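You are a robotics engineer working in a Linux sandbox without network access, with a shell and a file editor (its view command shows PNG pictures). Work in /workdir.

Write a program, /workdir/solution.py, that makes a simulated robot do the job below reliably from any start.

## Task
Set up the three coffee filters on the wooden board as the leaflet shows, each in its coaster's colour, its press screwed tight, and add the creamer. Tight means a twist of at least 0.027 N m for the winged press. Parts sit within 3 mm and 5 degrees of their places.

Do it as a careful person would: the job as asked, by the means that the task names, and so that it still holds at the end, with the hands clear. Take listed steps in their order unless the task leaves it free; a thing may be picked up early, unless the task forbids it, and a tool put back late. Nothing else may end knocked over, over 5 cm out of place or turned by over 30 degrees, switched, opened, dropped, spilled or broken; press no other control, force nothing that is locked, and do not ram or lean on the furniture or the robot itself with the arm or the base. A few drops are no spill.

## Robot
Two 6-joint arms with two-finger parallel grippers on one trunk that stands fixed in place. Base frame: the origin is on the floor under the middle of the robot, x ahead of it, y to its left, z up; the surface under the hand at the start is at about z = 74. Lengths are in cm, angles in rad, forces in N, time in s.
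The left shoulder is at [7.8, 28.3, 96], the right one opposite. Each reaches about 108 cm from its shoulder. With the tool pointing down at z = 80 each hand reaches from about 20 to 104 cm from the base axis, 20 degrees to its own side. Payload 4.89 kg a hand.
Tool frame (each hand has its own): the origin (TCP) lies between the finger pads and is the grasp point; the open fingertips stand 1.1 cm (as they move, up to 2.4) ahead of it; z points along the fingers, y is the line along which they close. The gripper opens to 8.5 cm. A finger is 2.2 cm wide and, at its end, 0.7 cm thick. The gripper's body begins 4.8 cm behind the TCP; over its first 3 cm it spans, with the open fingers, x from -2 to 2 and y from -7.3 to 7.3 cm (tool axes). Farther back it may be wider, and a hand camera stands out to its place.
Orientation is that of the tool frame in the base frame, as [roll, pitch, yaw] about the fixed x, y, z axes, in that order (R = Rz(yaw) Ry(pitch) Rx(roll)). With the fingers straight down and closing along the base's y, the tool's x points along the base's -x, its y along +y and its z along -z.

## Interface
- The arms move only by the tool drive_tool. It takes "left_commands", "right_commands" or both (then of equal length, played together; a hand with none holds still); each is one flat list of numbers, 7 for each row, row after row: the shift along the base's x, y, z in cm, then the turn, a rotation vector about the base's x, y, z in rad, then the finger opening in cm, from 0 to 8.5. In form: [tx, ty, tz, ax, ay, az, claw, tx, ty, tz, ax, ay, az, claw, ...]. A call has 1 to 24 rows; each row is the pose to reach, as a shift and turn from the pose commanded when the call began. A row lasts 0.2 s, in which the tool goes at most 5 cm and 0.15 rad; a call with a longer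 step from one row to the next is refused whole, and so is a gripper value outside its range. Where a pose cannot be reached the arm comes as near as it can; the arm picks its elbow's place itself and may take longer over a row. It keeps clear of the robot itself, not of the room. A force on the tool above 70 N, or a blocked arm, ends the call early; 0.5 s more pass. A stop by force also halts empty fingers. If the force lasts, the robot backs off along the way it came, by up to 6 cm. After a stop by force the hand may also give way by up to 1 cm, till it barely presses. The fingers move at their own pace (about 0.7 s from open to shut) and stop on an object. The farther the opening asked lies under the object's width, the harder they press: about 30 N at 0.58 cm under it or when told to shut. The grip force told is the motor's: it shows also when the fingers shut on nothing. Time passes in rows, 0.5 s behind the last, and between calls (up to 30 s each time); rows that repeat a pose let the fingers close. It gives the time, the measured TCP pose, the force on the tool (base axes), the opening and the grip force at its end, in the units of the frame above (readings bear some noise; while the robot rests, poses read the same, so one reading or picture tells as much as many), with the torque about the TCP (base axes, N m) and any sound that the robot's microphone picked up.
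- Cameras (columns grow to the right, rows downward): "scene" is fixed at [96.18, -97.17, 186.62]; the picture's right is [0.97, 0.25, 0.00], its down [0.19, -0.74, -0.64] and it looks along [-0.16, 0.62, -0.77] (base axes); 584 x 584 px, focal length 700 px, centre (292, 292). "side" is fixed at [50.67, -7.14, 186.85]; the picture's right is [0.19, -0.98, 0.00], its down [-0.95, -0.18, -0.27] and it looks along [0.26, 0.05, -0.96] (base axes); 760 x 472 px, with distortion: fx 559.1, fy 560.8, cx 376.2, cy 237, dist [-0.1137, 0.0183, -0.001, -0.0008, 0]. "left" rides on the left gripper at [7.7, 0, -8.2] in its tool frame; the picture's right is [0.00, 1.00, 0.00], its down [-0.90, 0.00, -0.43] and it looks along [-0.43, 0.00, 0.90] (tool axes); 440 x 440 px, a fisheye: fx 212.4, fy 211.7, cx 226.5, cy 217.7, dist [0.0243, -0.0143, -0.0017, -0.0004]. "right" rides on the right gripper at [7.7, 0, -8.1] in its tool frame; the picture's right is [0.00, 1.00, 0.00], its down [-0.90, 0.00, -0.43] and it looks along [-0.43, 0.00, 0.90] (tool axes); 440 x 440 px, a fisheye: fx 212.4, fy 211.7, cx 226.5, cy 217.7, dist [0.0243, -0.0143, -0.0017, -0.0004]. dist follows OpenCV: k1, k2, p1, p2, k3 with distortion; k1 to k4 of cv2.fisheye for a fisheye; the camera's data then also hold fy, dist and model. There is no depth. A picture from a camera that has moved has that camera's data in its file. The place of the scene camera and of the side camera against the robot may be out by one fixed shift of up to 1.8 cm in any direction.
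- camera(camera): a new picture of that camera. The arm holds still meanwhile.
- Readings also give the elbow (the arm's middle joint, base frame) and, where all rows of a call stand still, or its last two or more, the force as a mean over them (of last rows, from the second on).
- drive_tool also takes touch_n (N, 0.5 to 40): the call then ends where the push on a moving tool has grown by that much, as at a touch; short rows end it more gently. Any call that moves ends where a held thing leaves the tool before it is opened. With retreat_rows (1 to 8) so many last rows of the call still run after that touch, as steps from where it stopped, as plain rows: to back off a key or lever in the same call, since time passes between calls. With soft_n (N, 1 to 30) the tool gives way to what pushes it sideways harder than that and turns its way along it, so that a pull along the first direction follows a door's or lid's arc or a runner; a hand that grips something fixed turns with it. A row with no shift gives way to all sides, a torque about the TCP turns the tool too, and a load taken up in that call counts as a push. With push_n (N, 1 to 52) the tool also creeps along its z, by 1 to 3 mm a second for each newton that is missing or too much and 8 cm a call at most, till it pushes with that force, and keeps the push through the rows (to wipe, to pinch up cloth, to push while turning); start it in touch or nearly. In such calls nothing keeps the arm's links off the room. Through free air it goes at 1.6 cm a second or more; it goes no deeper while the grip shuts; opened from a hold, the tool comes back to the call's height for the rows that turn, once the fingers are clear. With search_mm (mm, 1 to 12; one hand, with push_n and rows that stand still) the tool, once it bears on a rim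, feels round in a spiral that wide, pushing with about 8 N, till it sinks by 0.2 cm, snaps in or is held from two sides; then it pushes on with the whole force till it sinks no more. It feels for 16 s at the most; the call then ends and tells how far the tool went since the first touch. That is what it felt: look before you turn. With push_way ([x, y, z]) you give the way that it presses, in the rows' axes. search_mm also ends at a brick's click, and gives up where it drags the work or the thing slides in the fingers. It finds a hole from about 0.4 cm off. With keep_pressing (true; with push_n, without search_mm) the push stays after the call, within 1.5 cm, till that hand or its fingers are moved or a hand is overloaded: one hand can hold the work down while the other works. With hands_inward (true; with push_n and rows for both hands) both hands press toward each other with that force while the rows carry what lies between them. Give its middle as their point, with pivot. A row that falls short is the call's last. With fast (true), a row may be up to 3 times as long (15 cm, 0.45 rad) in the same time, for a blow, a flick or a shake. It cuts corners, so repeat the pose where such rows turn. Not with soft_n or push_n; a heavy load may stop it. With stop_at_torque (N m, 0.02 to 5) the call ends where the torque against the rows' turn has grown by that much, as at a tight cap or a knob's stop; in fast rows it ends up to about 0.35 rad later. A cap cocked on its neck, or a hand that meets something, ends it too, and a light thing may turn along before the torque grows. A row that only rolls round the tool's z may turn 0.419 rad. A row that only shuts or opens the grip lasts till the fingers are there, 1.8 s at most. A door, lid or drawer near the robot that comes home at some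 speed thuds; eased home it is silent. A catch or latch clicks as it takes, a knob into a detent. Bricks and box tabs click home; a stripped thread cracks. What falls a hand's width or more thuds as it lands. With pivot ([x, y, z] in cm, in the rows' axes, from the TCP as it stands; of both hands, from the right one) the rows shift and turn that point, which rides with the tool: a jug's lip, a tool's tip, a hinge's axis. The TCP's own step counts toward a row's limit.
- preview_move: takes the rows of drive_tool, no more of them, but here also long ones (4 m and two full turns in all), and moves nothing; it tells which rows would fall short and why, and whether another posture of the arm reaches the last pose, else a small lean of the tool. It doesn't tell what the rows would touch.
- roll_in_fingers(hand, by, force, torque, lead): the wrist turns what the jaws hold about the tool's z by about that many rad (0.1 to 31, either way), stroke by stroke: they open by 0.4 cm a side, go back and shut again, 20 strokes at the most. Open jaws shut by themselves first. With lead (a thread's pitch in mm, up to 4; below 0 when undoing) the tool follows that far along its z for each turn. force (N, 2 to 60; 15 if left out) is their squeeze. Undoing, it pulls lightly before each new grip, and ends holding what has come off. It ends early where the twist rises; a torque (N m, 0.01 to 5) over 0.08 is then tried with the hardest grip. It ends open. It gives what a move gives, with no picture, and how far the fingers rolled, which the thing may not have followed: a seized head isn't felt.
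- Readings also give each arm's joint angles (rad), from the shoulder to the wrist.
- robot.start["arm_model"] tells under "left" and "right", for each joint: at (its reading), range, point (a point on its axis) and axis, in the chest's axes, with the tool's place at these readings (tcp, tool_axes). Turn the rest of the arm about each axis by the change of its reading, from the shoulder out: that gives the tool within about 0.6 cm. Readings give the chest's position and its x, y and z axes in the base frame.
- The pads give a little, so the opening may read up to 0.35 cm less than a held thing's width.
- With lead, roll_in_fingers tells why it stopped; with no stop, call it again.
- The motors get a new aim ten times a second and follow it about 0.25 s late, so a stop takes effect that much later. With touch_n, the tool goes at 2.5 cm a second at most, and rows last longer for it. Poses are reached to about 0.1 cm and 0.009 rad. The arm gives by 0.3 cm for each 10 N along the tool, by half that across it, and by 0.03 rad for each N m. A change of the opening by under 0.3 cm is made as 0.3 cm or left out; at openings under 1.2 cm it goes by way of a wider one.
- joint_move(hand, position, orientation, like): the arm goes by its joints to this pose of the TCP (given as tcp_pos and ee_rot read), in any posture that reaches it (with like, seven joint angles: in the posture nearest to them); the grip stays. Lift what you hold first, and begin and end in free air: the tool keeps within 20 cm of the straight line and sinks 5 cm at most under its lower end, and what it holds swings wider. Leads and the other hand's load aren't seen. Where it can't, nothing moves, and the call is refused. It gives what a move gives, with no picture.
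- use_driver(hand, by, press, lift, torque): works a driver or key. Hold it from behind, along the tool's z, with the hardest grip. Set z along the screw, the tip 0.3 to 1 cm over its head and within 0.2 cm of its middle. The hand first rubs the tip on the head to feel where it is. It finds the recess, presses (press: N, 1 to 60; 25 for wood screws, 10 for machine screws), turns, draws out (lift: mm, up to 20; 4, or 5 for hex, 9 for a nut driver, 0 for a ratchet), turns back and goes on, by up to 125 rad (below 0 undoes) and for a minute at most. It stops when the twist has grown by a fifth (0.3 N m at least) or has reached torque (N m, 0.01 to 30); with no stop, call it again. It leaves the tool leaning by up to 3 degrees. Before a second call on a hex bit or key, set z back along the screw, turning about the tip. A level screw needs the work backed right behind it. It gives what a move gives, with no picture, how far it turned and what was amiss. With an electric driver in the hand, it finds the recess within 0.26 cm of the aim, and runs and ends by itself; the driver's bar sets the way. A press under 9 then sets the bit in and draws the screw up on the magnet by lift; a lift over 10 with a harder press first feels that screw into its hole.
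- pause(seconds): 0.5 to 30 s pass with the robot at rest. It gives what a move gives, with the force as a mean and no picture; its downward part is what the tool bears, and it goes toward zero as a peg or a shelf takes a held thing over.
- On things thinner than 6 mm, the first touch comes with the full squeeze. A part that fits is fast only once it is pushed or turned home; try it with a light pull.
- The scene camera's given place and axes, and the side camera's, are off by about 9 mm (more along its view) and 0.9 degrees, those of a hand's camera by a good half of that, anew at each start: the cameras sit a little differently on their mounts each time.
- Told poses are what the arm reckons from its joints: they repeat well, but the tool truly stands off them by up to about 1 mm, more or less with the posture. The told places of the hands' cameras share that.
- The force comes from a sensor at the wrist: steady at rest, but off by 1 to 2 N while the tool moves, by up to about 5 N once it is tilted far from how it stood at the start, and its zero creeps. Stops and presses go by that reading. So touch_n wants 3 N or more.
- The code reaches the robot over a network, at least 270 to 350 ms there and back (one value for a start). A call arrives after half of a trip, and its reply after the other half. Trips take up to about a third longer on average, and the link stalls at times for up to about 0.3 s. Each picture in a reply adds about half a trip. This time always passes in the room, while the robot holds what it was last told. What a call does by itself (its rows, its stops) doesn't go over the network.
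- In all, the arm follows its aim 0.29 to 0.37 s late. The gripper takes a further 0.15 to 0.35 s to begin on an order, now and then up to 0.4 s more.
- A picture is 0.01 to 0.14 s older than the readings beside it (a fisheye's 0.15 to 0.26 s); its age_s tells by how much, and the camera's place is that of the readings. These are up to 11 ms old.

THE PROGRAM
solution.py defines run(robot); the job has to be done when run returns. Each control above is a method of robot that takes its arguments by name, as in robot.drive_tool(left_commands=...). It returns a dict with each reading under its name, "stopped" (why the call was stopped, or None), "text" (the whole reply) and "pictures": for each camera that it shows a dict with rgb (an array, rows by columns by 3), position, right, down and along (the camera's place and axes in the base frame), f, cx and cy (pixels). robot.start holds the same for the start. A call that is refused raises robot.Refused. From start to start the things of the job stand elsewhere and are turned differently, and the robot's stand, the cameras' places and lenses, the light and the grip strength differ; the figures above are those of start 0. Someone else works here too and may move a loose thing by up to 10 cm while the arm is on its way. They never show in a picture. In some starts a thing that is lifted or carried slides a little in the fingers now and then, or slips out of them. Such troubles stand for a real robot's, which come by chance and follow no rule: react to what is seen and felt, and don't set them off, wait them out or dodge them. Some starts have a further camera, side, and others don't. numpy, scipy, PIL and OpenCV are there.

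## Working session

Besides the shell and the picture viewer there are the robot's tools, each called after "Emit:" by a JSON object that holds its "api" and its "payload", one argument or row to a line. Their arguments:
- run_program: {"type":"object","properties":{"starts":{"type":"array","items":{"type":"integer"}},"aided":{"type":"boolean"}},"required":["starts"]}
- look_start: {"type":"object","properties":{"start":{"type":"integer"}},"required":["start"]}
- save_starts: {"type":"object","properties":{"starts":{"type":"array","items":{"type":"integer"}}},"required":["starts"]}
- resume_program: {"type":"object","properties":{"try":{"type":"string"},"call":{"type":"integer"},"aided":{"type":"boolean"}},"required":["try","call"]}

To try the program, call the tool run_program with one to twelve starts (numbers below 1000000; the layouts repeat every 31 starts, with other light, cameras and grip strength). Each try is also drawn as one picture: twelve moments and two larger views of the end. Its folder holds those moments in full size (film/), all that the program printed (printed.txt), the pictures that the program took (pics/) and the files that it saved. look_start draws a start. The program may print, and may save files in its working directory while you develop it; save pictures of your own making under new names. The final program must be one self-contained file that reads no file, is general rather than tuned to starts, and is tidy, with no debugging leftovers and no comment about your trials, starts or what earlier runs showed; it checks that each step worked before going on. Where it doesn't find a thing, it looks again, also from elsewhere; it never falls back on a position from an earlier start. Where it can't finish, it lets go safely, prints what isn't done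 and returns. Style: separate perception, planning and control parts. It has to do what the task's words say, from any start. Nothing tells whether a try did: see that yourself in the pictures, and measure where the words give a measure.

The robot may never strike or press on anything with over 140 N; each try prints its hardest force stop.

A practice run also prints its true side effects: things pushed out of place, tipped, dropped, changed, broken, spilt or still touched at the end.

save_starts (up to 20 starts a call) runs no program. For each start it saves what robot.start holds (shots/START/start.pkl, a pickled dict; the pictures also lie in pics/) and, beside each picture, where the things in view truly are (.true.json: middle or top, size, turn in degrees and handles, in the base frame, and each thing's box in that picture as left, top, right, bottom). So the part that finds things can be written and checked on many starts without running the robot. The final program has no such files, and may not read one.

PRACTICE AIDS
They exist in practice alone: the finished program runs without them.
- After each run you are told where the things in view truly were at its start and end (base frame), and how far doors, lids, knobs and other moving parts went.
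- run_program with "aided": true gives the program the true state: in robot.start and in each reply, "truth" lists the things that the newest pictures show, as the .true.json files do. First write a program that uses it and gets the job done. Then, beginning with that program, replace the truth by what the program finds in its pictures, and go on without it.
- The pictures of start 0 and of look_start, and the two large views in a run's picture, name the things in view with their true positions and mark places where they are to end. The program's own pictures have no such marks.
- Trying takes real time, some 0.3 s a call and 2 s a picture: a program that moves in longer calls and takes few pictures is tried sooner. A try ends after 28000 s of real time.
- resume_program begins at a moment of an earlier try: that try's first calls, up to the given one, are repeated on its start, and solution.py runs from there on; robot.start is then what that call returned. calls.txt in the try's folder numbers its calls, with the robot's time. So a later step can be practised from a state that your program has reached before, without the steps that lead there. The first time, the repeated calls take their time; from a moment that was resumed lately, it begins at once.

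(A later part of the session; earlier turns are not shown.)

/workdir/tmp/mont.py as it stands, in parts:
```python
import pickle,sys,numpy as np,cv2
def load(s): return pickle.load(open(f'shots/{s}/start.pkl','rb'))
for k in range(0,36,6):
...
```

View /workdir/runs/003_start2/pics/000_scene.png

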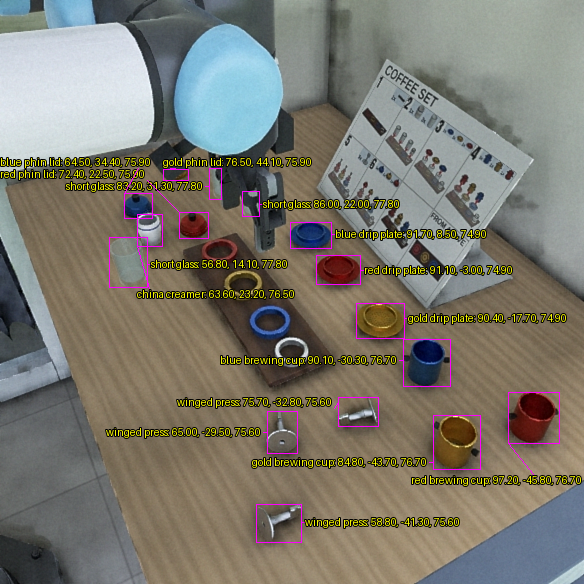

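View /workdir/tmp/a.png

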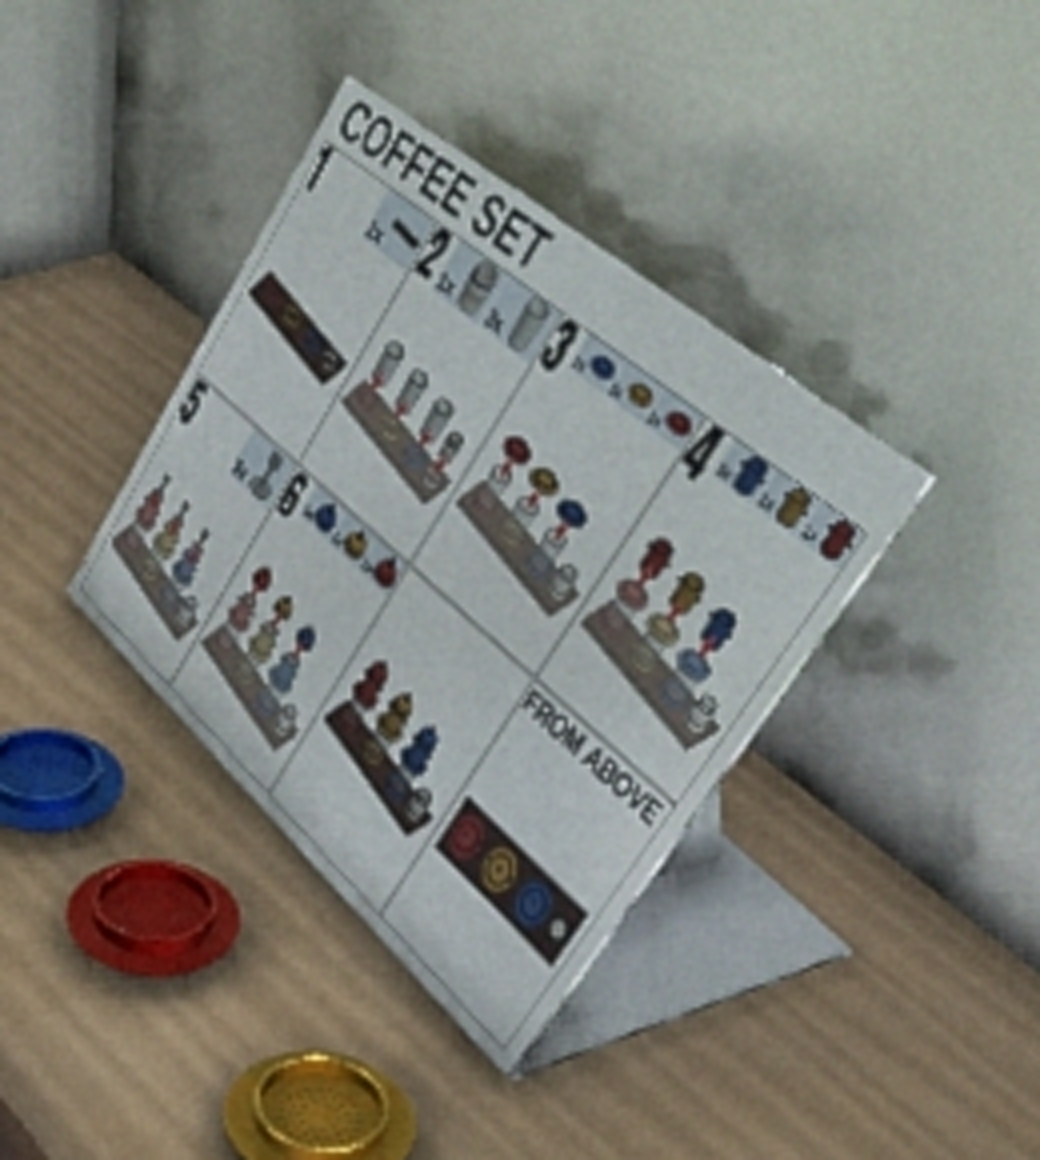

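```bash
mkdir -p /workdir/dev; cd /workdir; cat > dev/lib0.py <<'E'
import numpy as np, pickle, cv2
from scipy.spatial.transform import Rotation as Rot
DOWN=np.diag([-1.,1.,-1.])
def rz(a): return Rot.from_rotvec([0,0,a]).as_matrix()
def ry(a): return Rot.from_rotvec([0,a,0]).as_matrix()
def rx(a): return Rot.from_rotvec([a,0,0]).as_matrix()
def rad(d): return np.radians(d)
class Rig:
    def __init__(s,robot):
        s.r=robot; s.last=robot.start; s.n=0; s.log=[]
        s.grip={h:min(8.5,s.last[h+'_grip_width']) for h in('left','right')}
    def pose(s,h):
        return np.array(s.last[h+'_tcp_pos']),Rot.from_euler('xyz',s.last[h+'_ee_rot']).as_matrix()
    def rows(s,h,p,R,g,step=4.5,ang=0.14,hold=0):
        p0,R0=s.pose(h)
        dp=np.array(p)-p0; rv=Rot.from_matrix(R@R0.T).as_rotvec()
        n=max(1,int(np.ceil(max(np.linalg.norm(dp)/step,np.linalg.norm(rv)/ang))))
        rows=[[*(dp*k/n),*(rv*k/n),g] for k in range(1,n+1)]
        return rows+[rows[-1]]*hold
    def move(s,h,p=None,R=None,g=None,step=4.5,ang=0.14,hold=1,**kw):
        p0,R0=s.pose(h)
        p=p0 if p is None else p; R=R0 if R is None else R
        if g is not None: s.grip[h]=g
        while True:
            rows=s.rows(h,p,R,s.grip[h],step,ang,hold)
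            s.last=s.r.drive_tool(**{h+'_commands':[float(v) for r in rows[:24] for v in r]},**kw)
            if s.last['stopped']: print('STOP',s.last['stopped']); break
            if len(rows)<=24+hold: break
        return s.last
    def show(s,h,tag=''):
        L=s.last
        print(tag,'t',L['time_s'],h,L[h+'_tcp_pos'],L[h+'_ee_rot'],'F',L[h+'_force'],'T',L[h+'_torque'],'w',L[h+'_grip_width'],L[h+'_grip_force'])
    def snap(s,cam,tag=''):
        r=s.r.camera(camera=cam); p=dict(r['pictures'][cam]); p['tag']=tag; p['cam']=cam
        if cam in('left','right'): p['pose']=s.pose(cam)
        p['truth']=r.get('truth')
        s.log.append(p); pickle.dump(s.log,open('log.pkl','wb'))
        return r
def things(robot,name):
    T=robot.start['truth']
    if isinstance(T,dict): T=T.get('things',T)
    return [t for t in T if name in t['name']]
E
cat > dev/e1.py <<'E'
def run(robot):
    g=Rig(robot)
    print(type(robot.start['truth']), str(robot.start['truth'])[:1500])
    g.move('left',[55,40,110],DOWN)
    r=g.move('right',[80,-10,110],ry(-rad(40))@DOWN); print(r['text']); print(r.keys(), r['pictures'].keys())
    r=g.snap('right','leaf'); print(r['text']); print(r.keys())
    for y in (-12,-2,8):
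        g.move('right',[97,y,104],ry(-rad(45))@DOWN); g.show('right'); g.snap('right','leaf')
    for y in (8,-2,-12):
        g.move('right',[94,y,92],ry(-rad(45))@DOWN); g.show('right'); g.snap('right','leaf')
    g.move('right',[80,-10,100],DOWN)
    g.snap('scene'); g.snap('side')
E
cat dev/lib0.py dev/e1.py > solution.py
python3 - <<'E'
import pickle,numpy as np
d=pickle.load(open('/workdir/shots/0/start.pkl','rb'))
def ray(p,u,v):
    return p['along']+p['right']*(u-p['cx'])/p['f']+p['down']*(v-p['cy'])/p['f']
import cv2
def rays(p,u,v):
    K=np.array([[p['f'],0,p['cx']],[0,p['fy'],p['cy']],[0,0,1]])
    x,y=cv2.undistortPoints(np.array([[[u,v]]],float),K,np.array(p['dist']))[0,0]
    return p['along']+p['right']*x+p['down']*y
a,b=d['pictures']['scene'],d['pictures']['side']
for (u,v),(u2,v2) in [((524,162),(317,17)),((516,330),(543,53)),((401,396),(502,182)),((428,240),(314,149))]:
    r1,r2=ray(a,u,v),rays(b,u2,v2)
    t=np.linalg.lstsq(np.c_[r1,-r2],b['position']-a['position'],rcond=None)[0]
    print(a['position']+t[0]*r1,b['position']+t[1]*r2)
E
```

```text
[113.26021954  15.66487861 100.23319039] [113.46700733  15.76990422 100.41125616]
[113.57299709 -25.96780562 100.61853049] [113.64220275 -25.93284473 100.66147145]
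[ 98.82072359 -25.53196297  74.90927835] [ 98.44359379 -25.72011093  74.77970756]
[98.62382488 15.80111511 75.12377235] [98.32362566 15.65129848 74.96539402]
```

```bash
cd /workdir; cat > dev/e1.py <<'E'
def run(robot):
    g=Rig(robot)
    print(type(robot.start['truth']), str(robot.start['truth'])[:600])
    g.move('left',[55,40,110],DOWN)
    R=ry(-rad(35))@DOWN
    r=g.move('right',[80,-10,110],R); print(r['text'][:1500]); print(r.keys(), r['pictures'].keys())
    r=g.snap('right','leaf'); print(r['text'][:300]); print(r.keys())
    o=np.array([98.5,-5,75]); up=np.array([.5,0,.866]); n=np.array([-.866,0,.5])
    for v,ys in ((22,(-15,-5,5,15)),(10,(15,5,-5,-15))):
      for y in ys:
        g.move('right',o+up*(v+2)+n*4+[0,y,0],R,g=8.5,touch_n=None) if 0 else g.move('right',o+up*(v+2)+n*4+[0,y,0],R); g.show('right'); g.snap('right','leaf')
    g.move('right',[80,-10,100],DOWN)
    g.snap('scene'); g.snap('side')
E
cat dev/lib0.py dev/e1.py > solution.py
```

```text
(no output)
```

Emit:
{"api": "run_program", "payload": {
  "starts": [0],
  "aided": true
}}

```text
start 0: the program ran to its end; ended at 26 s after 22 calls; force stops 0; side effects: none; picture: runs/004_start0/film.png
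truly, at the start (base frame, cm): short glass middle [71.5, 36.0, 77.8], turned -140.0 degrees; red drip plate middle [86.5, -10.8, 74.9], turned 2.0 degrees; red brewing cup middle [61.4, -52.0, 76.7], turned -76.0 degrees; red phin lid middle [81.0, 19.2, 75.9], turned -79.0 degrees; short glass middle [83.1, 44.5, 77.8], turned 179.0 degrees; gold drip plate middle [85.8, -33.9, 74.9], turned 52.0 degrees; gold brewing cup middle [58.4, -28.0, 76.7], turned 98.0 degrees; gold phin lid middle [58.2, 3.7, 75.9], turned -123.0 degrees; short glass middle [89.3, 2.7, 77.8], turned 151.0 degrees; blue drip plate middle [98.2, 26.5, 74.9], turned -11.0 degrees; blue brewing cup middle [89.2, -53.3, 76.7], turned 147.0 degrees; blue phin lid middle [58.3, 19.3, 75.9], turned -131.0 degrees; china creamer middle [79.8, 33.1, 76.5], turned -95.0 degrees; winged press middle [68.3, -39.6, 75.6], turned 148.0 degrees; winged press middle [77.0, -52.7, 75.6], turned 48.0 degrees; winged press middle [104.8, -38.3, 75.6], turned -52.0 degrees
truly, at the end (base frame, cm): short glass middle [71.5, 36.0, 77.8], turned -140.0 degrees; red drip plate middle [86.5, -10.8, 74.9], turned 2.0 degrees; red brewing cup middle [61.4, -52.0, 76.7], turned -76.0 degrees; red phin lid middle [81.0, 19.2, 75.9], turned -79.0 degrees; short glass middle [83.1, 44.5, 77.8], turned 179.0 degrees; gold drip plate middle [85.8, -33.9, 74.9], turned 52.0 degrees; gold brewing cup middle [58.4, -28.0, 76.7], turned 98.0 degrees; gold phin lid middle [58.2, 3.7, 75.9], turned -123.0 degrees; short glass middle [89.3, 2.7, 77.8], turned 151.0 degrees; blue drip plate middle [98.2, 26.5, 74.9], turned -11.0 degrees; blue brewing cup middle [89.2, -53.3, 76.7], turned 147.0 degrees; blue phin lid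 middle [58.3, 19.3, 75.9], turned -131.0 degrees; china creamer middle [79.8, 33.1, 76.5], turned -95.0 degrees; winged press middle [68.3, -39.6, 75.6], turned 148.0 degrees; winged press middle [77.0, -52.7, 75.6], turned 48.0 degrees; winged press middle [104.8, -38.3, 75.6], turned -52.0 degrees
op_z': [74.0, 77.9]}, {'name': 'short glass', 'centre': [83.1, 44.5, 77.8], 'siz
STOP stopped in row 4 (left hand): the arm was blocked (forearm on something outside); the commanded pose is now the measured one
time_s: 4.0
left_tcp_pos: [55.39, 37.25, 104.93]
left_ee_rot: [-3.14, 0.005, 3.138]
left_force: [0.4, -0.3, -0.2]
left_torque: [0.05, 0.07, 0.0]
left_grip_width: 8.51
left_grip_force: 0.1
left_joint angles: [-0.18, -0.01, 0.0, 1.824, 1.819, 1.567, -0.183]
left_elbow: [5.7, 41.2, 138.5]
right_tcp_pos: [79.95, -10.03, 109.96]
right_ee_rot: [-3.141, 0.613, 3.138]
right_force: [-1.9, -0.5, -0.1]
right_torque: [0.05, -0.24, 0.04]
right_grip_width: 8.51
right_grip_force: 0.1
right_joint angles: [0.291, 0.497, 0.0, 1.309, 2.4, 1.738, 0.244]
right_elbow: [25.19, -35.5, 133.41]
right joints allow a turn about the tool's z of: [2.793, -3.142]
the left forearm leant on something, up to 7 N
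chest position: [0.0, -0.03, 96.01]
chest axes: [[1.0, 0.0001, 0.0], [-0.0001, 1.0, 0.0003], [0.0, -0.0003, 1.0]]
stops so far: 1
dict_keys(['stopped', 'text', 'time_s', 'left_tcp_pos', 'left_ee_rot', 'left_force', 'left_torque', 'left_grip_width', 'left_grip_force', 'left_joint angles', 'left_elbow', 'right_tcp_pos', 'right_ee_rot', 'right_force', 'right_torque', 'right_grip_width', 'right_grip_force', 'right_joint angles', 'right_elbow', "right joints allow a turn about the tool's z of", 'the left forearm leant on something, up to 7 N', 'chest position', 'chest axes', 'stops so far', 'truth', 'pictures']) dict_keys([])
taken
dict_keys(['stopped', 'text', 'taken', 'truth', 'pictures'])
 t 6.8 right [106.33, -19.84, 97.95] [3.14, 0.607, -3.138] F [-2.1, -0.3, -0.4] T [0.03, -0.26, 0.02] w 8.51 0.0
 t 8.6 right [106.25, -18.78, 98.01] [3.138, 0.618, 3.142] F [-1.3, -0.8, -0.6] T [0.1, -0.23, 0.05] w 8.51 0.1
 t 10.2 right [106.09, -17.88, 97.93] [3.138, 0.62, 3.141] F [-0.5, -0.2, -0.4] T [0.05, -0.11, 0.01] w 8.51 0.0
 t 11.8 right [105.85, -16.92, 97.92] [3.137, 0.621, -3.14] F [-1.3, -0.4, -0.3] T [0.08, -0.19, 0.03] w 8.51 0.0
 t 13.6 right [104.8, -12.19, 95.96] [3.137, 0.625, -3.14] F [-1.4, -0.4, -0.3] T [0.07, -0.19, 0.01] w 8.51 0.1
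 t 16.0 right [101.61, -2.36, 88.95] [3.135, 0.621, -3.14] F [-1.3, -0.5, 0.5] T [0.07, -0.11, 0.05] w 8.51 0.0
 t 19.0 right [101.03, -9.97, 87.4] [3.14, 0.607, -3.14] F [-1.4, 0.2, -0.8] T [-0.01, -0.23, -0.01] w 8.51 0.1
 t 21.2 right [101.02, -19.98, 87.49] [-3.136, 0.613, -3.142] F [-1.3, 0.2, -0.2] T [0.01, -0.18, -0.04] w 8.51 0.1
```

```bash
cd /workdir; ls runs/004_start0 runs/004_start0/*/; cat runs/004_start0/calls.txt | cut -c1-200 | head -30; head -c 1200 runs/004_start0/printed.txt
```

```text
runs/004_start0:
calls.txt
film
film.png
log.pkl
pics
printed.txt
solution.py

runs/004_start0/film/:
00_0s.png
01_7s.png
02_7s.png
03_12s.png
04_12s.png
05_19s.png
06_19s.png
07_25s.png
08_25s.png
09_25s.png
10_25s.png
11_26s.png

runs/004_start0/pics/:
000_left.json
000_left.png
000_right.json
000_right.png
000_scene.json
000_scene.png
000_side.json
000_side.png
003_right.json
003_right.png
006_right.json
006_right.png
008_right.json
008_right.png
010_right.json
010_right.png
013_right.json
013_right.png
015_right.json
015_right.png
017_right.json
017_right.png
020_right.json
020_right.png
022_right.json
022_right.png
025_scene.json
025_scene.png
026_side.json
026_side.png
1 1.4 s drive_tool
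2 4.0 s drive_tool
3 4.2 s camera
4 6.8 s drive_tool
5 7.1 s camera
6 8.6 s drive_tool
7 8.9 s camera
8 10.2 s drive_tool
9 10.5 s camera
10 11.8 s drive_tool
11 12.1 s camera
12 13.6 s drive_tool
13 13.9 s camera
14 16.0 s drive_tool
15 16.3 s camera
16 19.0 s drive_tool
17 19.3 s camera
18 21.2 s drive_tool
19 21.5 s camera
20 25.0 s drive_tool
21 25.3 s camera
22 25.7 s camera
<class 'list'> [{'name': 'short glass', 'centre': [71.5, 36.0, 77.8], 'size': [5.7, 5.7, 7.5], 'yaw': -140.0, 'tilt': 0, 'foot_top_z': [74.0, 81.5]}, {'name': 'red drip plate', 'centre': [86.5, -10.8, 74.9], 'size': [8.2, 8.2, 1.9], 'yaw': 2.0, 'tilt': 0, 'foot_top_z': [74.0, 75.9]}, {'name': 'red brewing cup', 'centre': [61.4, -52.0, 76.7], 'size': [7.0, 5.1, 5.5], 'yaw': -76.0, 'tilt': 0, 'foot_top_z': [74.0, 79.5]}, {'name': 'red phin lid', 'centre': [81.0, 19.2, 75.9], 'size': [5.8, 5.8, 3.9], 'yaw': -79.0, 'tilt': 0, 'foot_top_z': [74.0, 77.9]}, {'name': 'short glass', 'centre': [83.1, 44.5, 77.8], 'siz
STOP stopped in row 4 (left hand): the arm was blocked (forearm on something outside); the commanded pose is now the measured one
time_s: 4.0
left_tcp_pos: [55.39, 37.25, 104.93]
left_ee_rot: [-3.14, 0.005, 3.138]
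left_force: [0.4, -0.3, -0.2]
left_torque: [0.05, 0.07, 0.0]
left_grip_width: 8.51
left_grip_force: 0.1
left_joint angles: [-0.18, -0.01, 0.0, 1.824, 1.819, 1.567, -0.183]
left_elbow: [5.7, 41.2, 138.5]
right_tcp_pos: [79.95, -10.03, 109.96]
right_ee_rot: [-3.141, 0.613, 3.138]
right_force: [-1.9, -0.5, -0.1]
right_torque: [0.05, -0.24, 0.04]
right_grip_width: 8.51
ri
```

View /workdir/runs/004_start0/film.png

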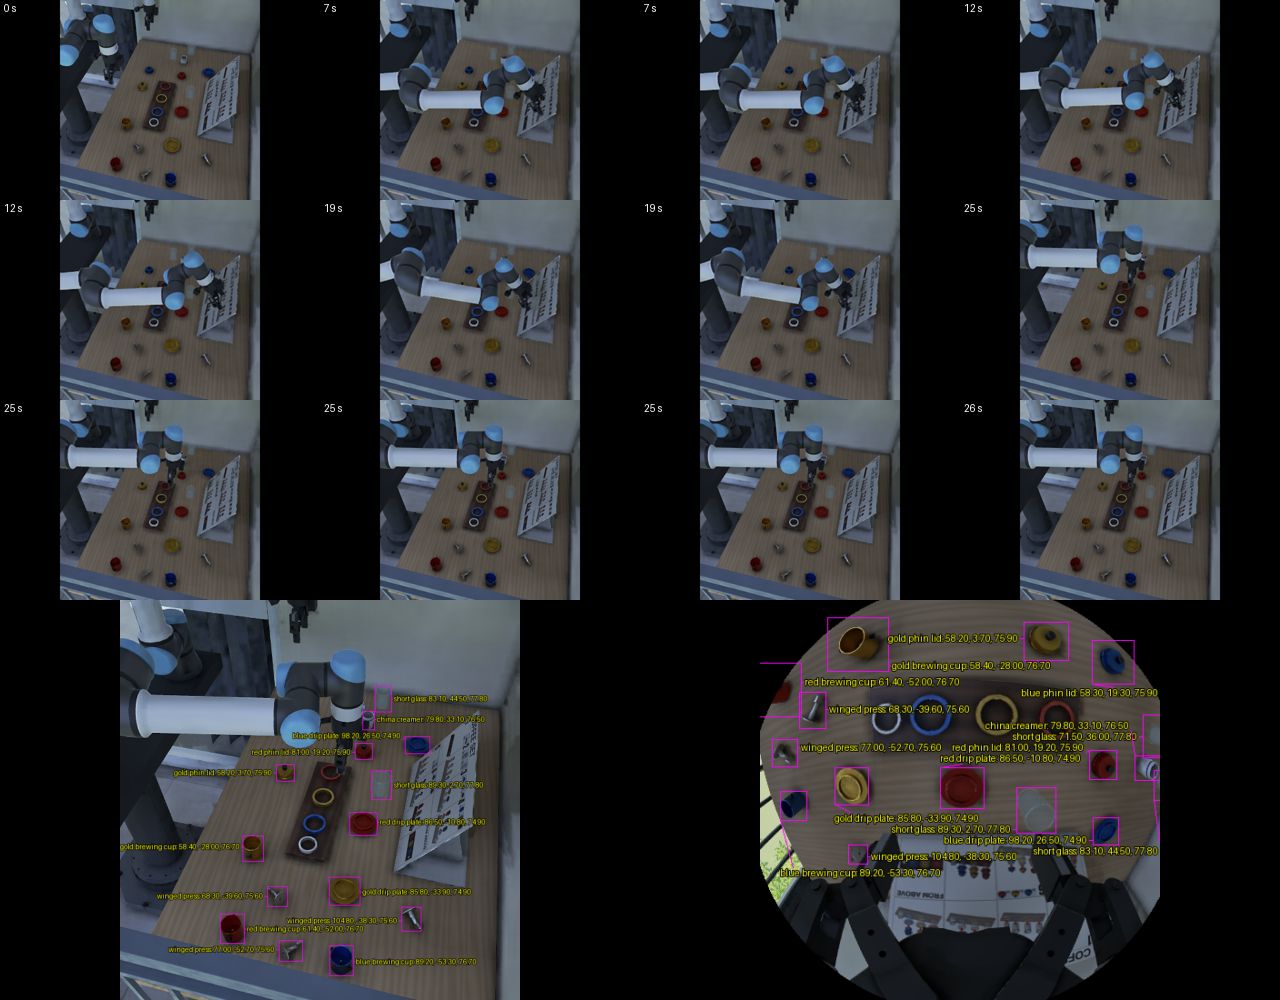

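```bash
cd /workdir; cat > dev/cam.py <<'E'
import numpy as np,cv2,pickle
def project(p,X):
    X=np.asarray(X,float)-p['position']
    x,y,z=X@p['right'],X@p['down'],X@p['along']
    if p.get('model')=='fisheye':
        r=np.hypot(x,y); th=np.arctan2(r,z); k=p['dist']; t2=th*th
        d=th*(1+t2*(k[0]+t2*(k[1]+t2*(k[2]+t2*k[3]))))/np.maximum(r,1e-9)
        return np.stack([p['f']*x*d+p['cx'],p['fy']*y*d+p['cy']],-1)
    x,y=x/z,y/z
    if 'dist' in p:
        k1,k2,p1,p2,k3=p['dist']; r2=x*x+y*y; q=1+r2*(k1+r2*(k2+r2*k3))
        x,y=x*q+2*p1*x*y+p2*(r2+2*x*x),y*q+p1*(r2+2*y*y)+2*p2*x*y
    return np.stack([p['f']*x+p['cx'],p.get('fy',p['f'])*y+p['cy']],-1)
def plane(p,o,u,v,w,h,res):
    a,b=np.meshgrid((np.arange(int(w/res))+.5)*res-w/2,(np.arange(int(h/res))+.5)*res-h/2)
    uv=project(p,np.array(o)+a[...,None]*np.array(u)+b[...,None]*np.array(v)).astype(np.float32)
    return cv2.remap(p['rgb'],uv[...,0],uv[...,1],cv2.INTER_CUBIC)
def save(f,im): cv2.imwrite(f,np.ascontiguousarray(im[:,:,::-1]))
E
python3 - <<'E'
import sys; sys.path.insert(0,'dev')
from cam import *
L=pickle.load(open('runs/004_start0/log.pkl','rb'))
o=np.array([98.5,-5,75]); up=np.array([.5,0,.866])
ims=[]
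for i,(y,v) in zip((6,7,8,5),((6,9),(-4,9),(-14,9),(-4,18))):
    im=plane(L[i],o+up*v+[0,y,0],[0,-1,0],-up,24,20,0.03)
    ims.append(np.clip(im*1.7,0,255).astype(np.uint8))
save('tmp/a.png',np.vstack([np.hstack(ims[:2]),np.hstack(ims[2:])]))
E
```

```text
(no output)
```

View /workdir/tmp/a.png

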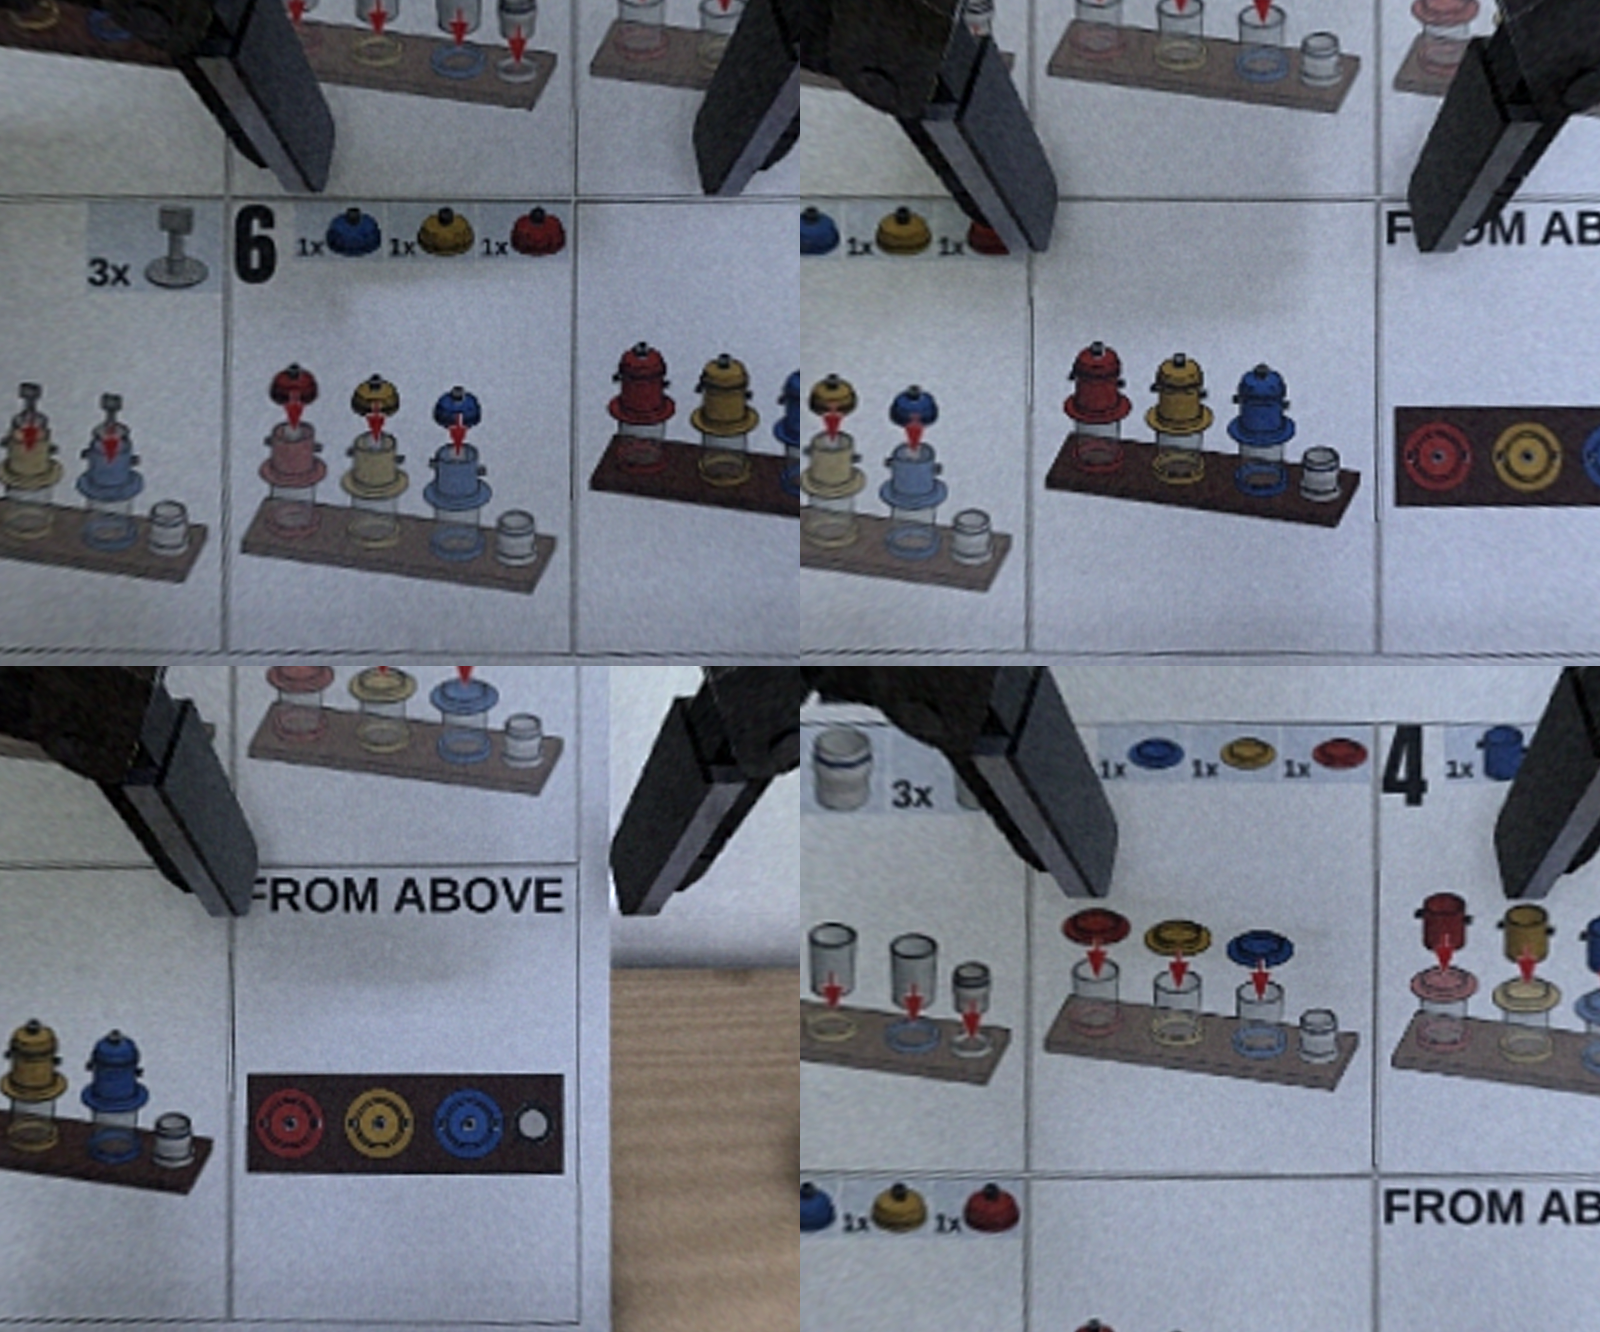

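```bash
cd /workdir; python3 - <<'E'
import sys; sys.path.insert(0,'dev')
from cam import *
ims=[]
for s in range(6,31):
    d=pickle.load(open(f'shots/{s}/start.pkl','rb'))
    im=cv2.resize(d['pictures']['scene']['rgb'],(380,380),interpolation=cv2.INTER_AREA)
    cv2.putText(im,str(s),(5,20),0,0.6,(255,255,0),2); ims.append(im)
save('tmp/a.png',np.vstack([np.hstack(ims[i:i+5]) for i in range(0,25,5)]))
E
```

```text
(no output)
```

View /workdir/tmp/a.png

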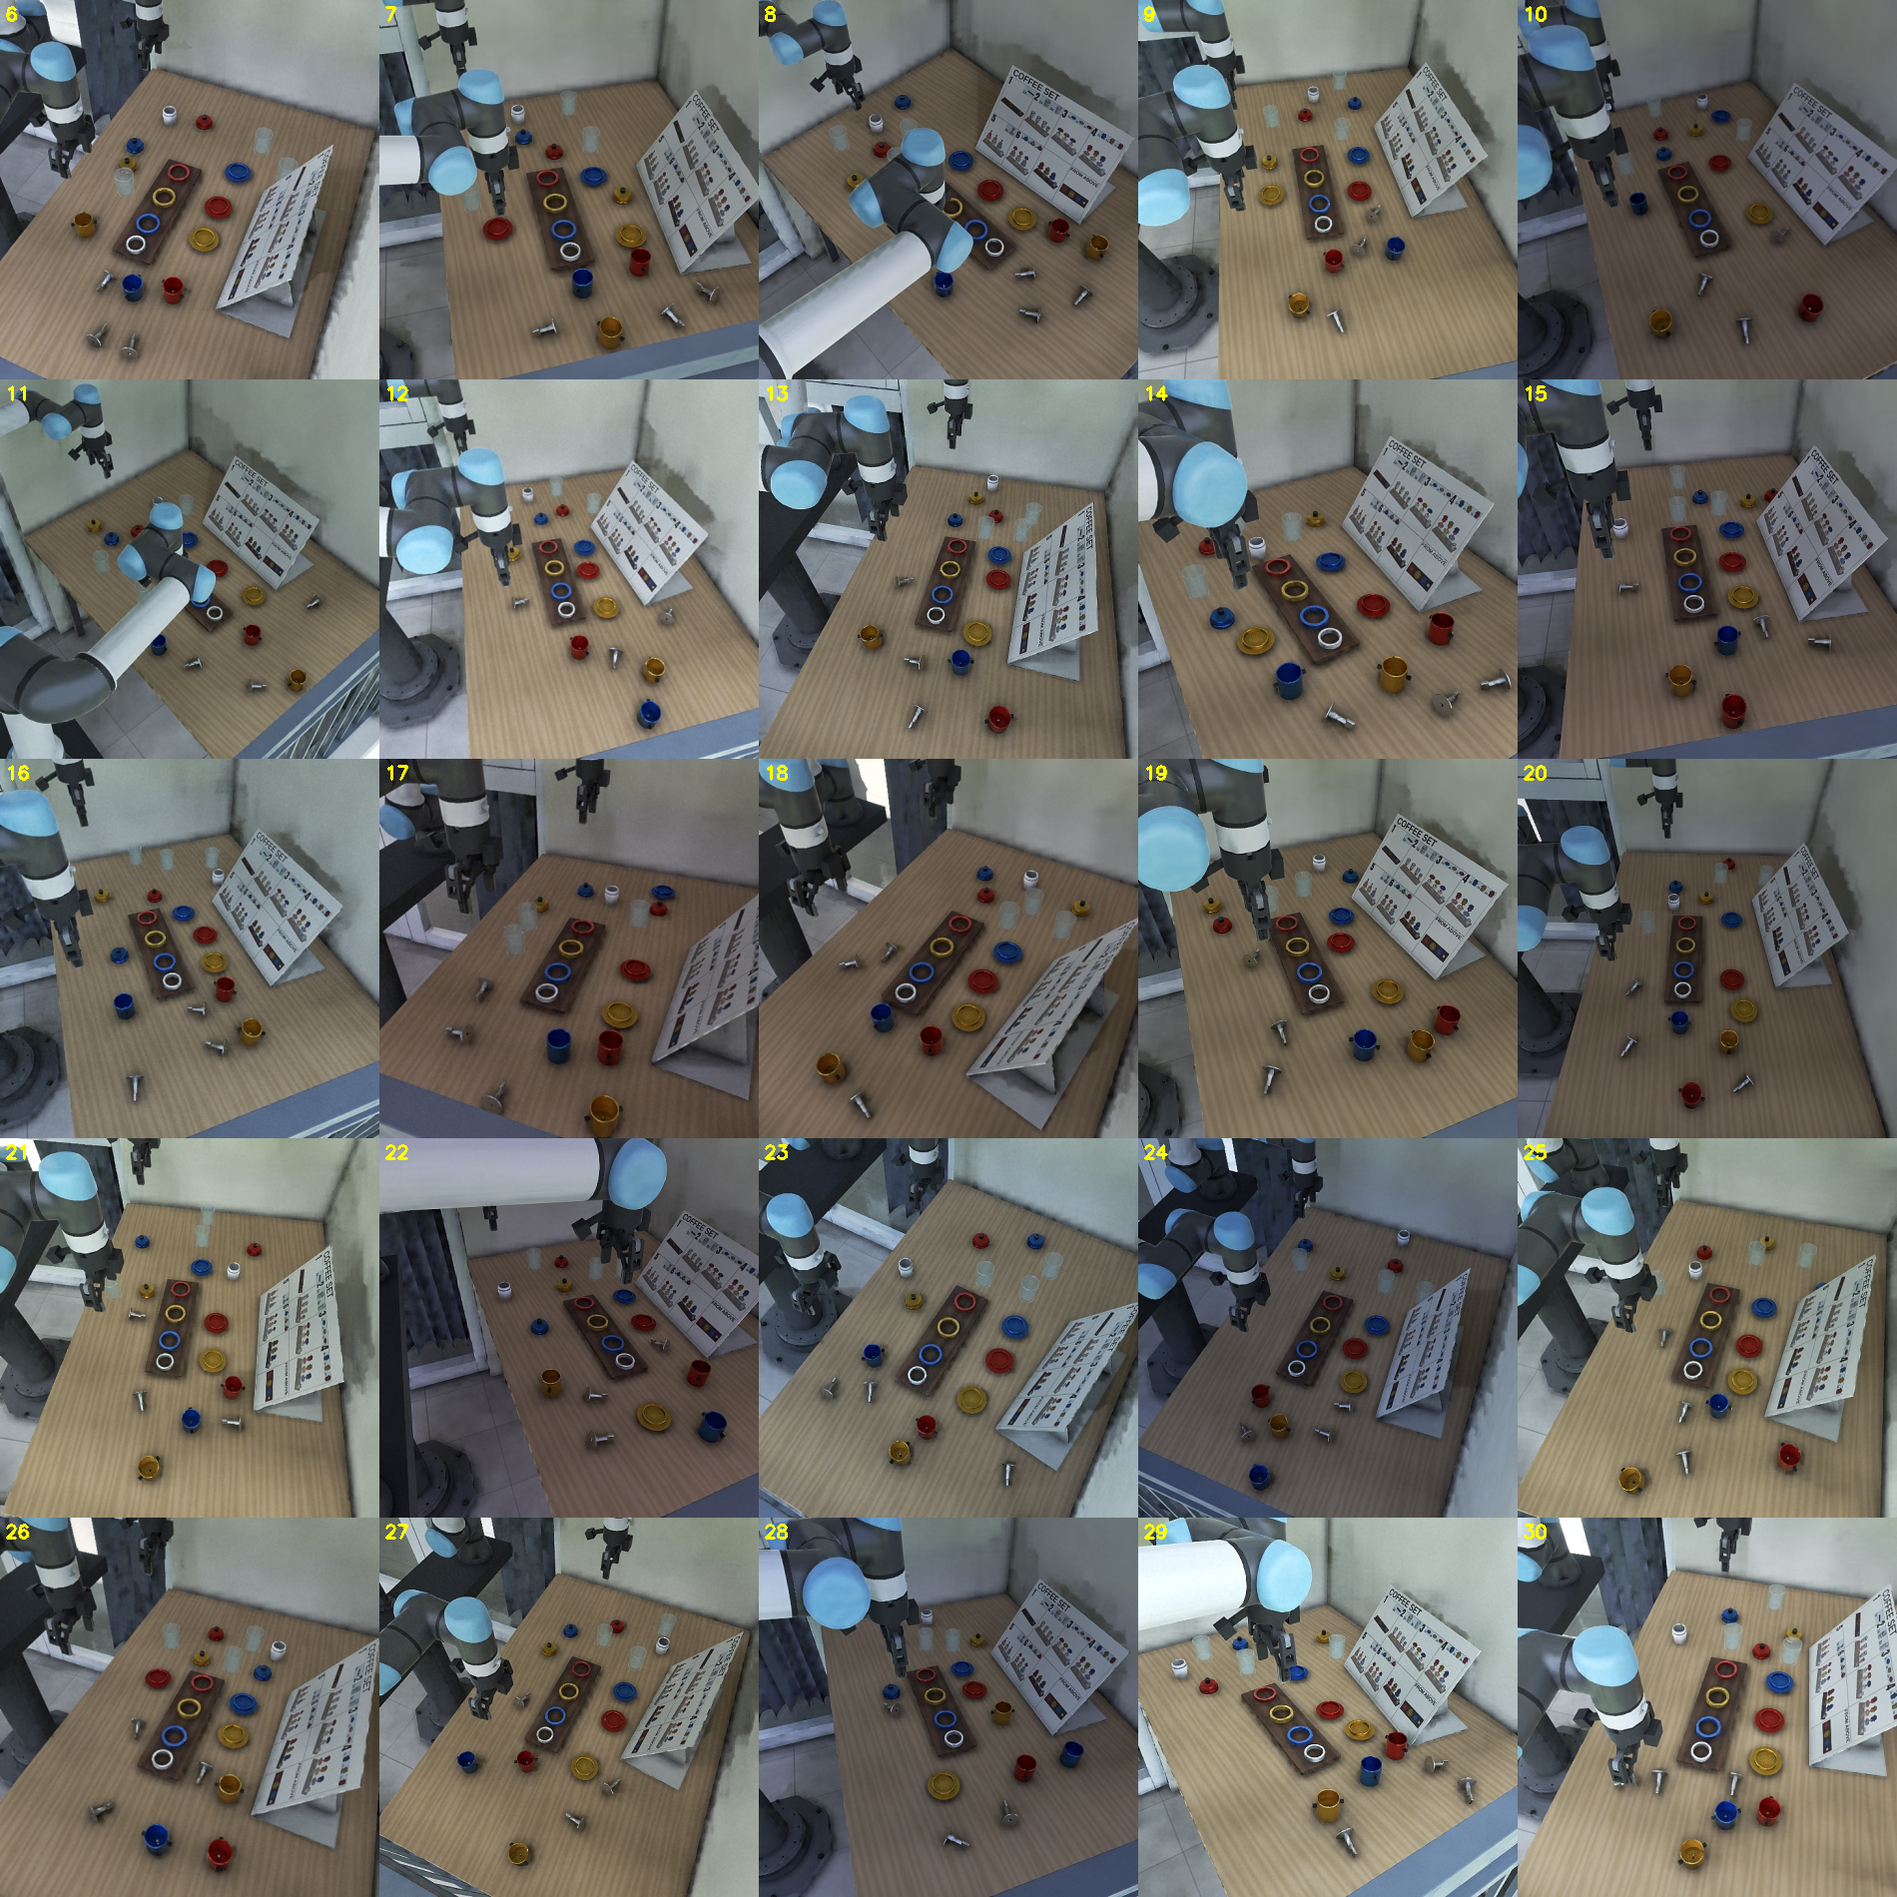

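```bash
cd /workdir; python3 - <<'E'
import sys; sys.path.insert(0,'dev')
from cam import *
ims=[]
for s in (0,1,2,3,9,11,13,20,22,24,27,29):
    d=pickle.load(open(f'shots/{s}/start.pkl','rb'))
    im=plane(d['pictures']['side'],[80,0,74],[0,-1,0],[-1,0,0],170,100,0.3)
    im=np.clip(im*(110/np.median(im[100:250,150:400])),0,255).astype(np.uint8)
    for y in range(-80,81,20):
        u=int((85-y)/.3); cv2.line(im,(u,0),(u,400),(0,255,0),1); cv2.putText(im,str(y),(u+2,328),0,0.4,(255,255,0))
    for x in range(40,121,20):
        v=int((130-x)/.3); cv2.line(im,(0,v),(600,v),(0,255,0),1); cv2.putText(im,str(x),(2,v-2),0,0.4,(255,255,0))
    cv2.putText(im,str(s),(5,20),0,0.6,(255,255,0),2); ims.append(im)
save('tmp/a.png',np.vstack([np.hstack(ims[i:i+3]) for i in range(0,12,3)]))
E
```

```text
(no output)
```

View /workdir/tmp/a.png

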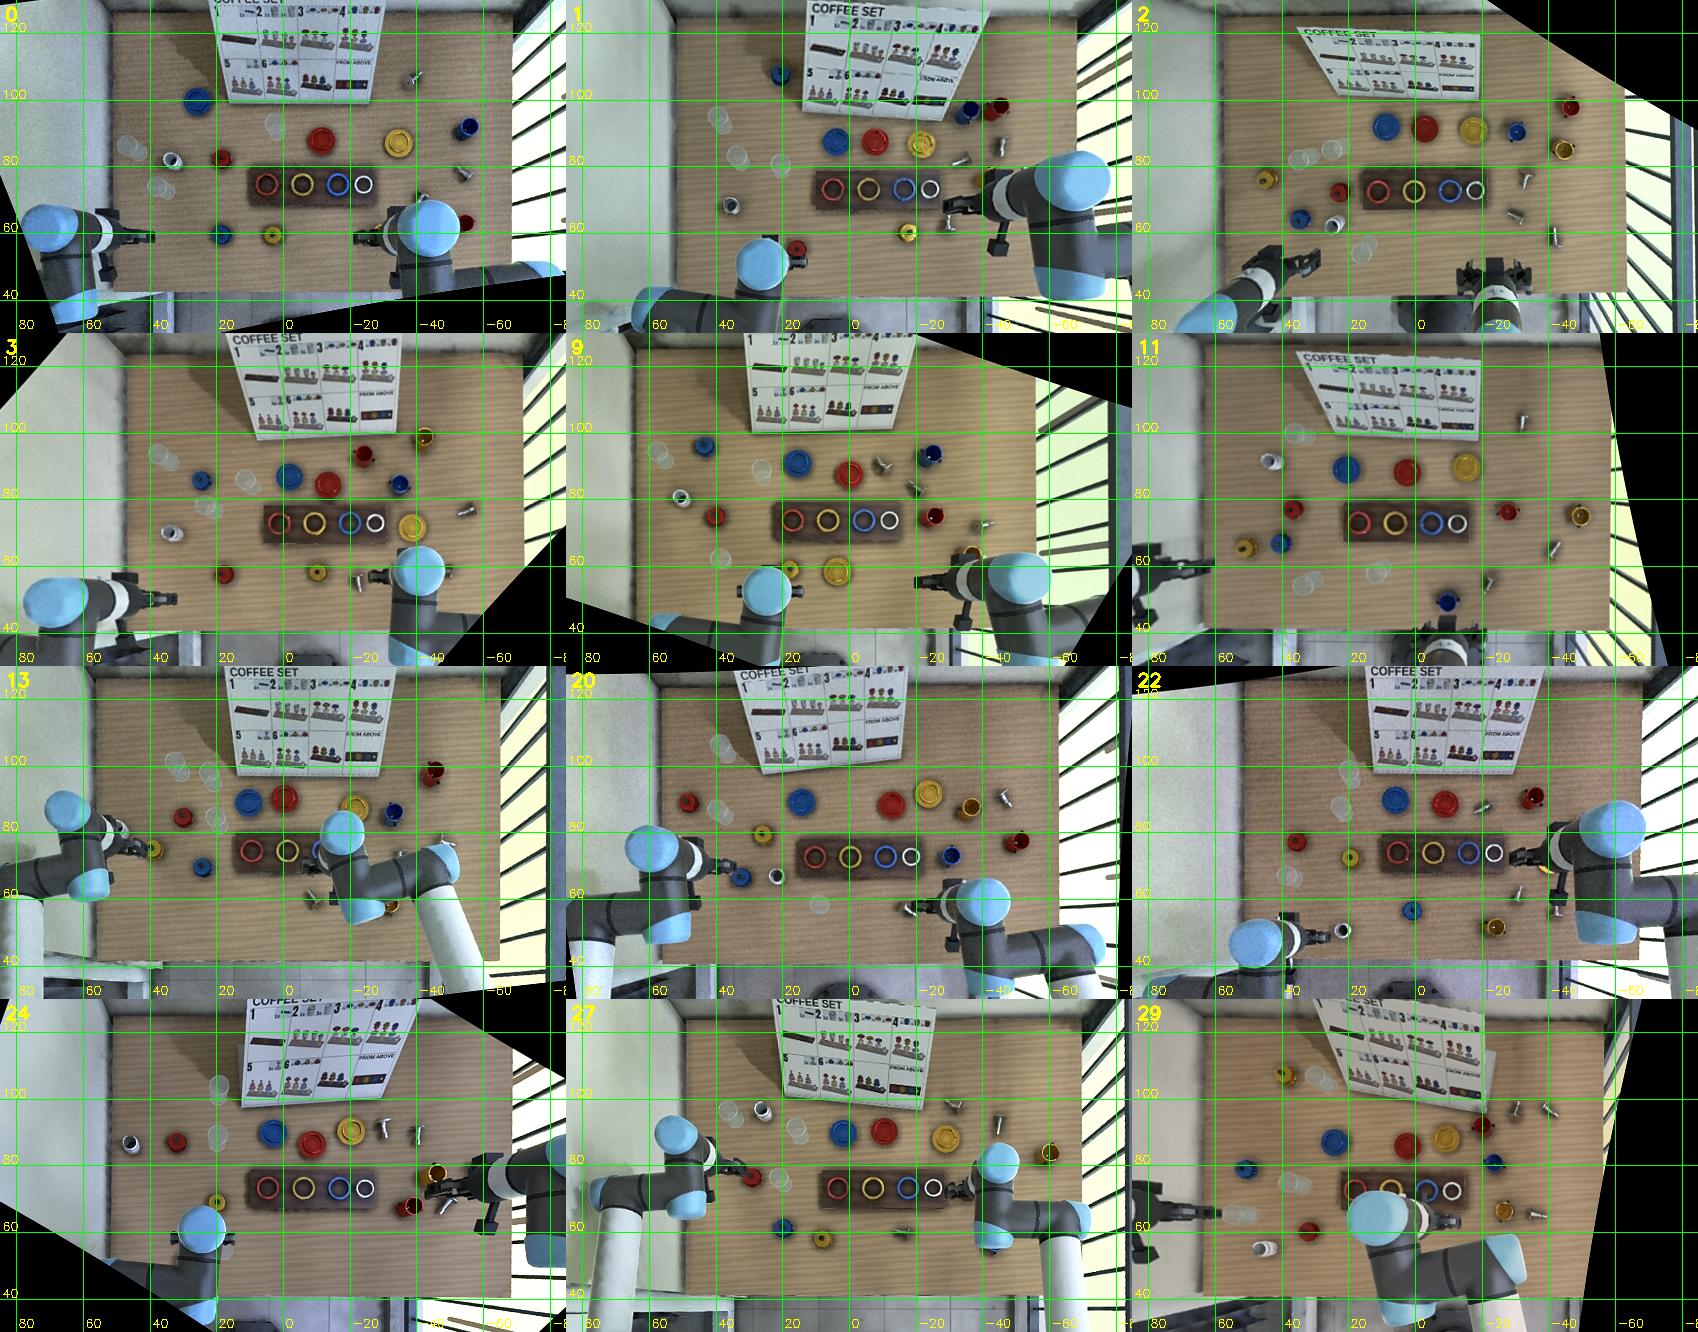

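```bash
cd /workdir; cat > dev/e2.py <<'E'
def view(g,h,c,dist,elev,az,tag,off=12):
    # camera looks at c from given elevation; target sits 'off' degrees above the optical axis
    tilt=90-elev-25.4+off
    R=rz(rad(az))@ry(-rad(tilt))@DOWN
    d=rz(rad(az))@np.array([np.cos(rad(elev)),0,-np.sin(rad(elev))])
    cam=np.array(c)-d*dist
    p=cam-R@np.array([7.7,0,-8.2])
    p0,_=g.pose(h)
    g.move(h,[p0[0],p0[1],max(p0[2],p[2],88)],hold=0)
    g.move(h,[p[0],p[1],max(p[2],88)],R,hold=0)
    g.move(h,p,R); g.show(h,tag); g.snap(h,tag)
def run(robot):
    g=Rig(robot)
    g.move('left',[45,32,100],DOWN)
    for nm,c in (('cup',[58.4,-28,77]),('press',[68.3,-39.6,75.6]),('plate',[85.8,-33.9,75]),('lid',[58.2,3.7,76]),('ring',[73.5,-16,76]),('glass',[89.3,2.7,78])):
        view(g,'right',c,14.5 if nm not in('cup','glass') else 16,88,0,nm+'_top',off=0)
        view(g,'right',c,13 if nm not in('cup','glass') else 15,45,0 if nm!='press' else 58,nm+'_45',off=0)
    view(g,'right',[68.3,-39.6,75.6],12,60,-32,'press_b',off=0)
    view(g,'right',[68.3,-39.6,75.6],12,60,148,'press_c',off=0)
    g.move('right',[60,-25,100],DOWN)
    view(g,'left',[79.8,33.1,77],16,80,20,'creamer',off=0)
E
cat dev/lib0.py dev/e2.py > solution.py
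```

```text
(no output)
```

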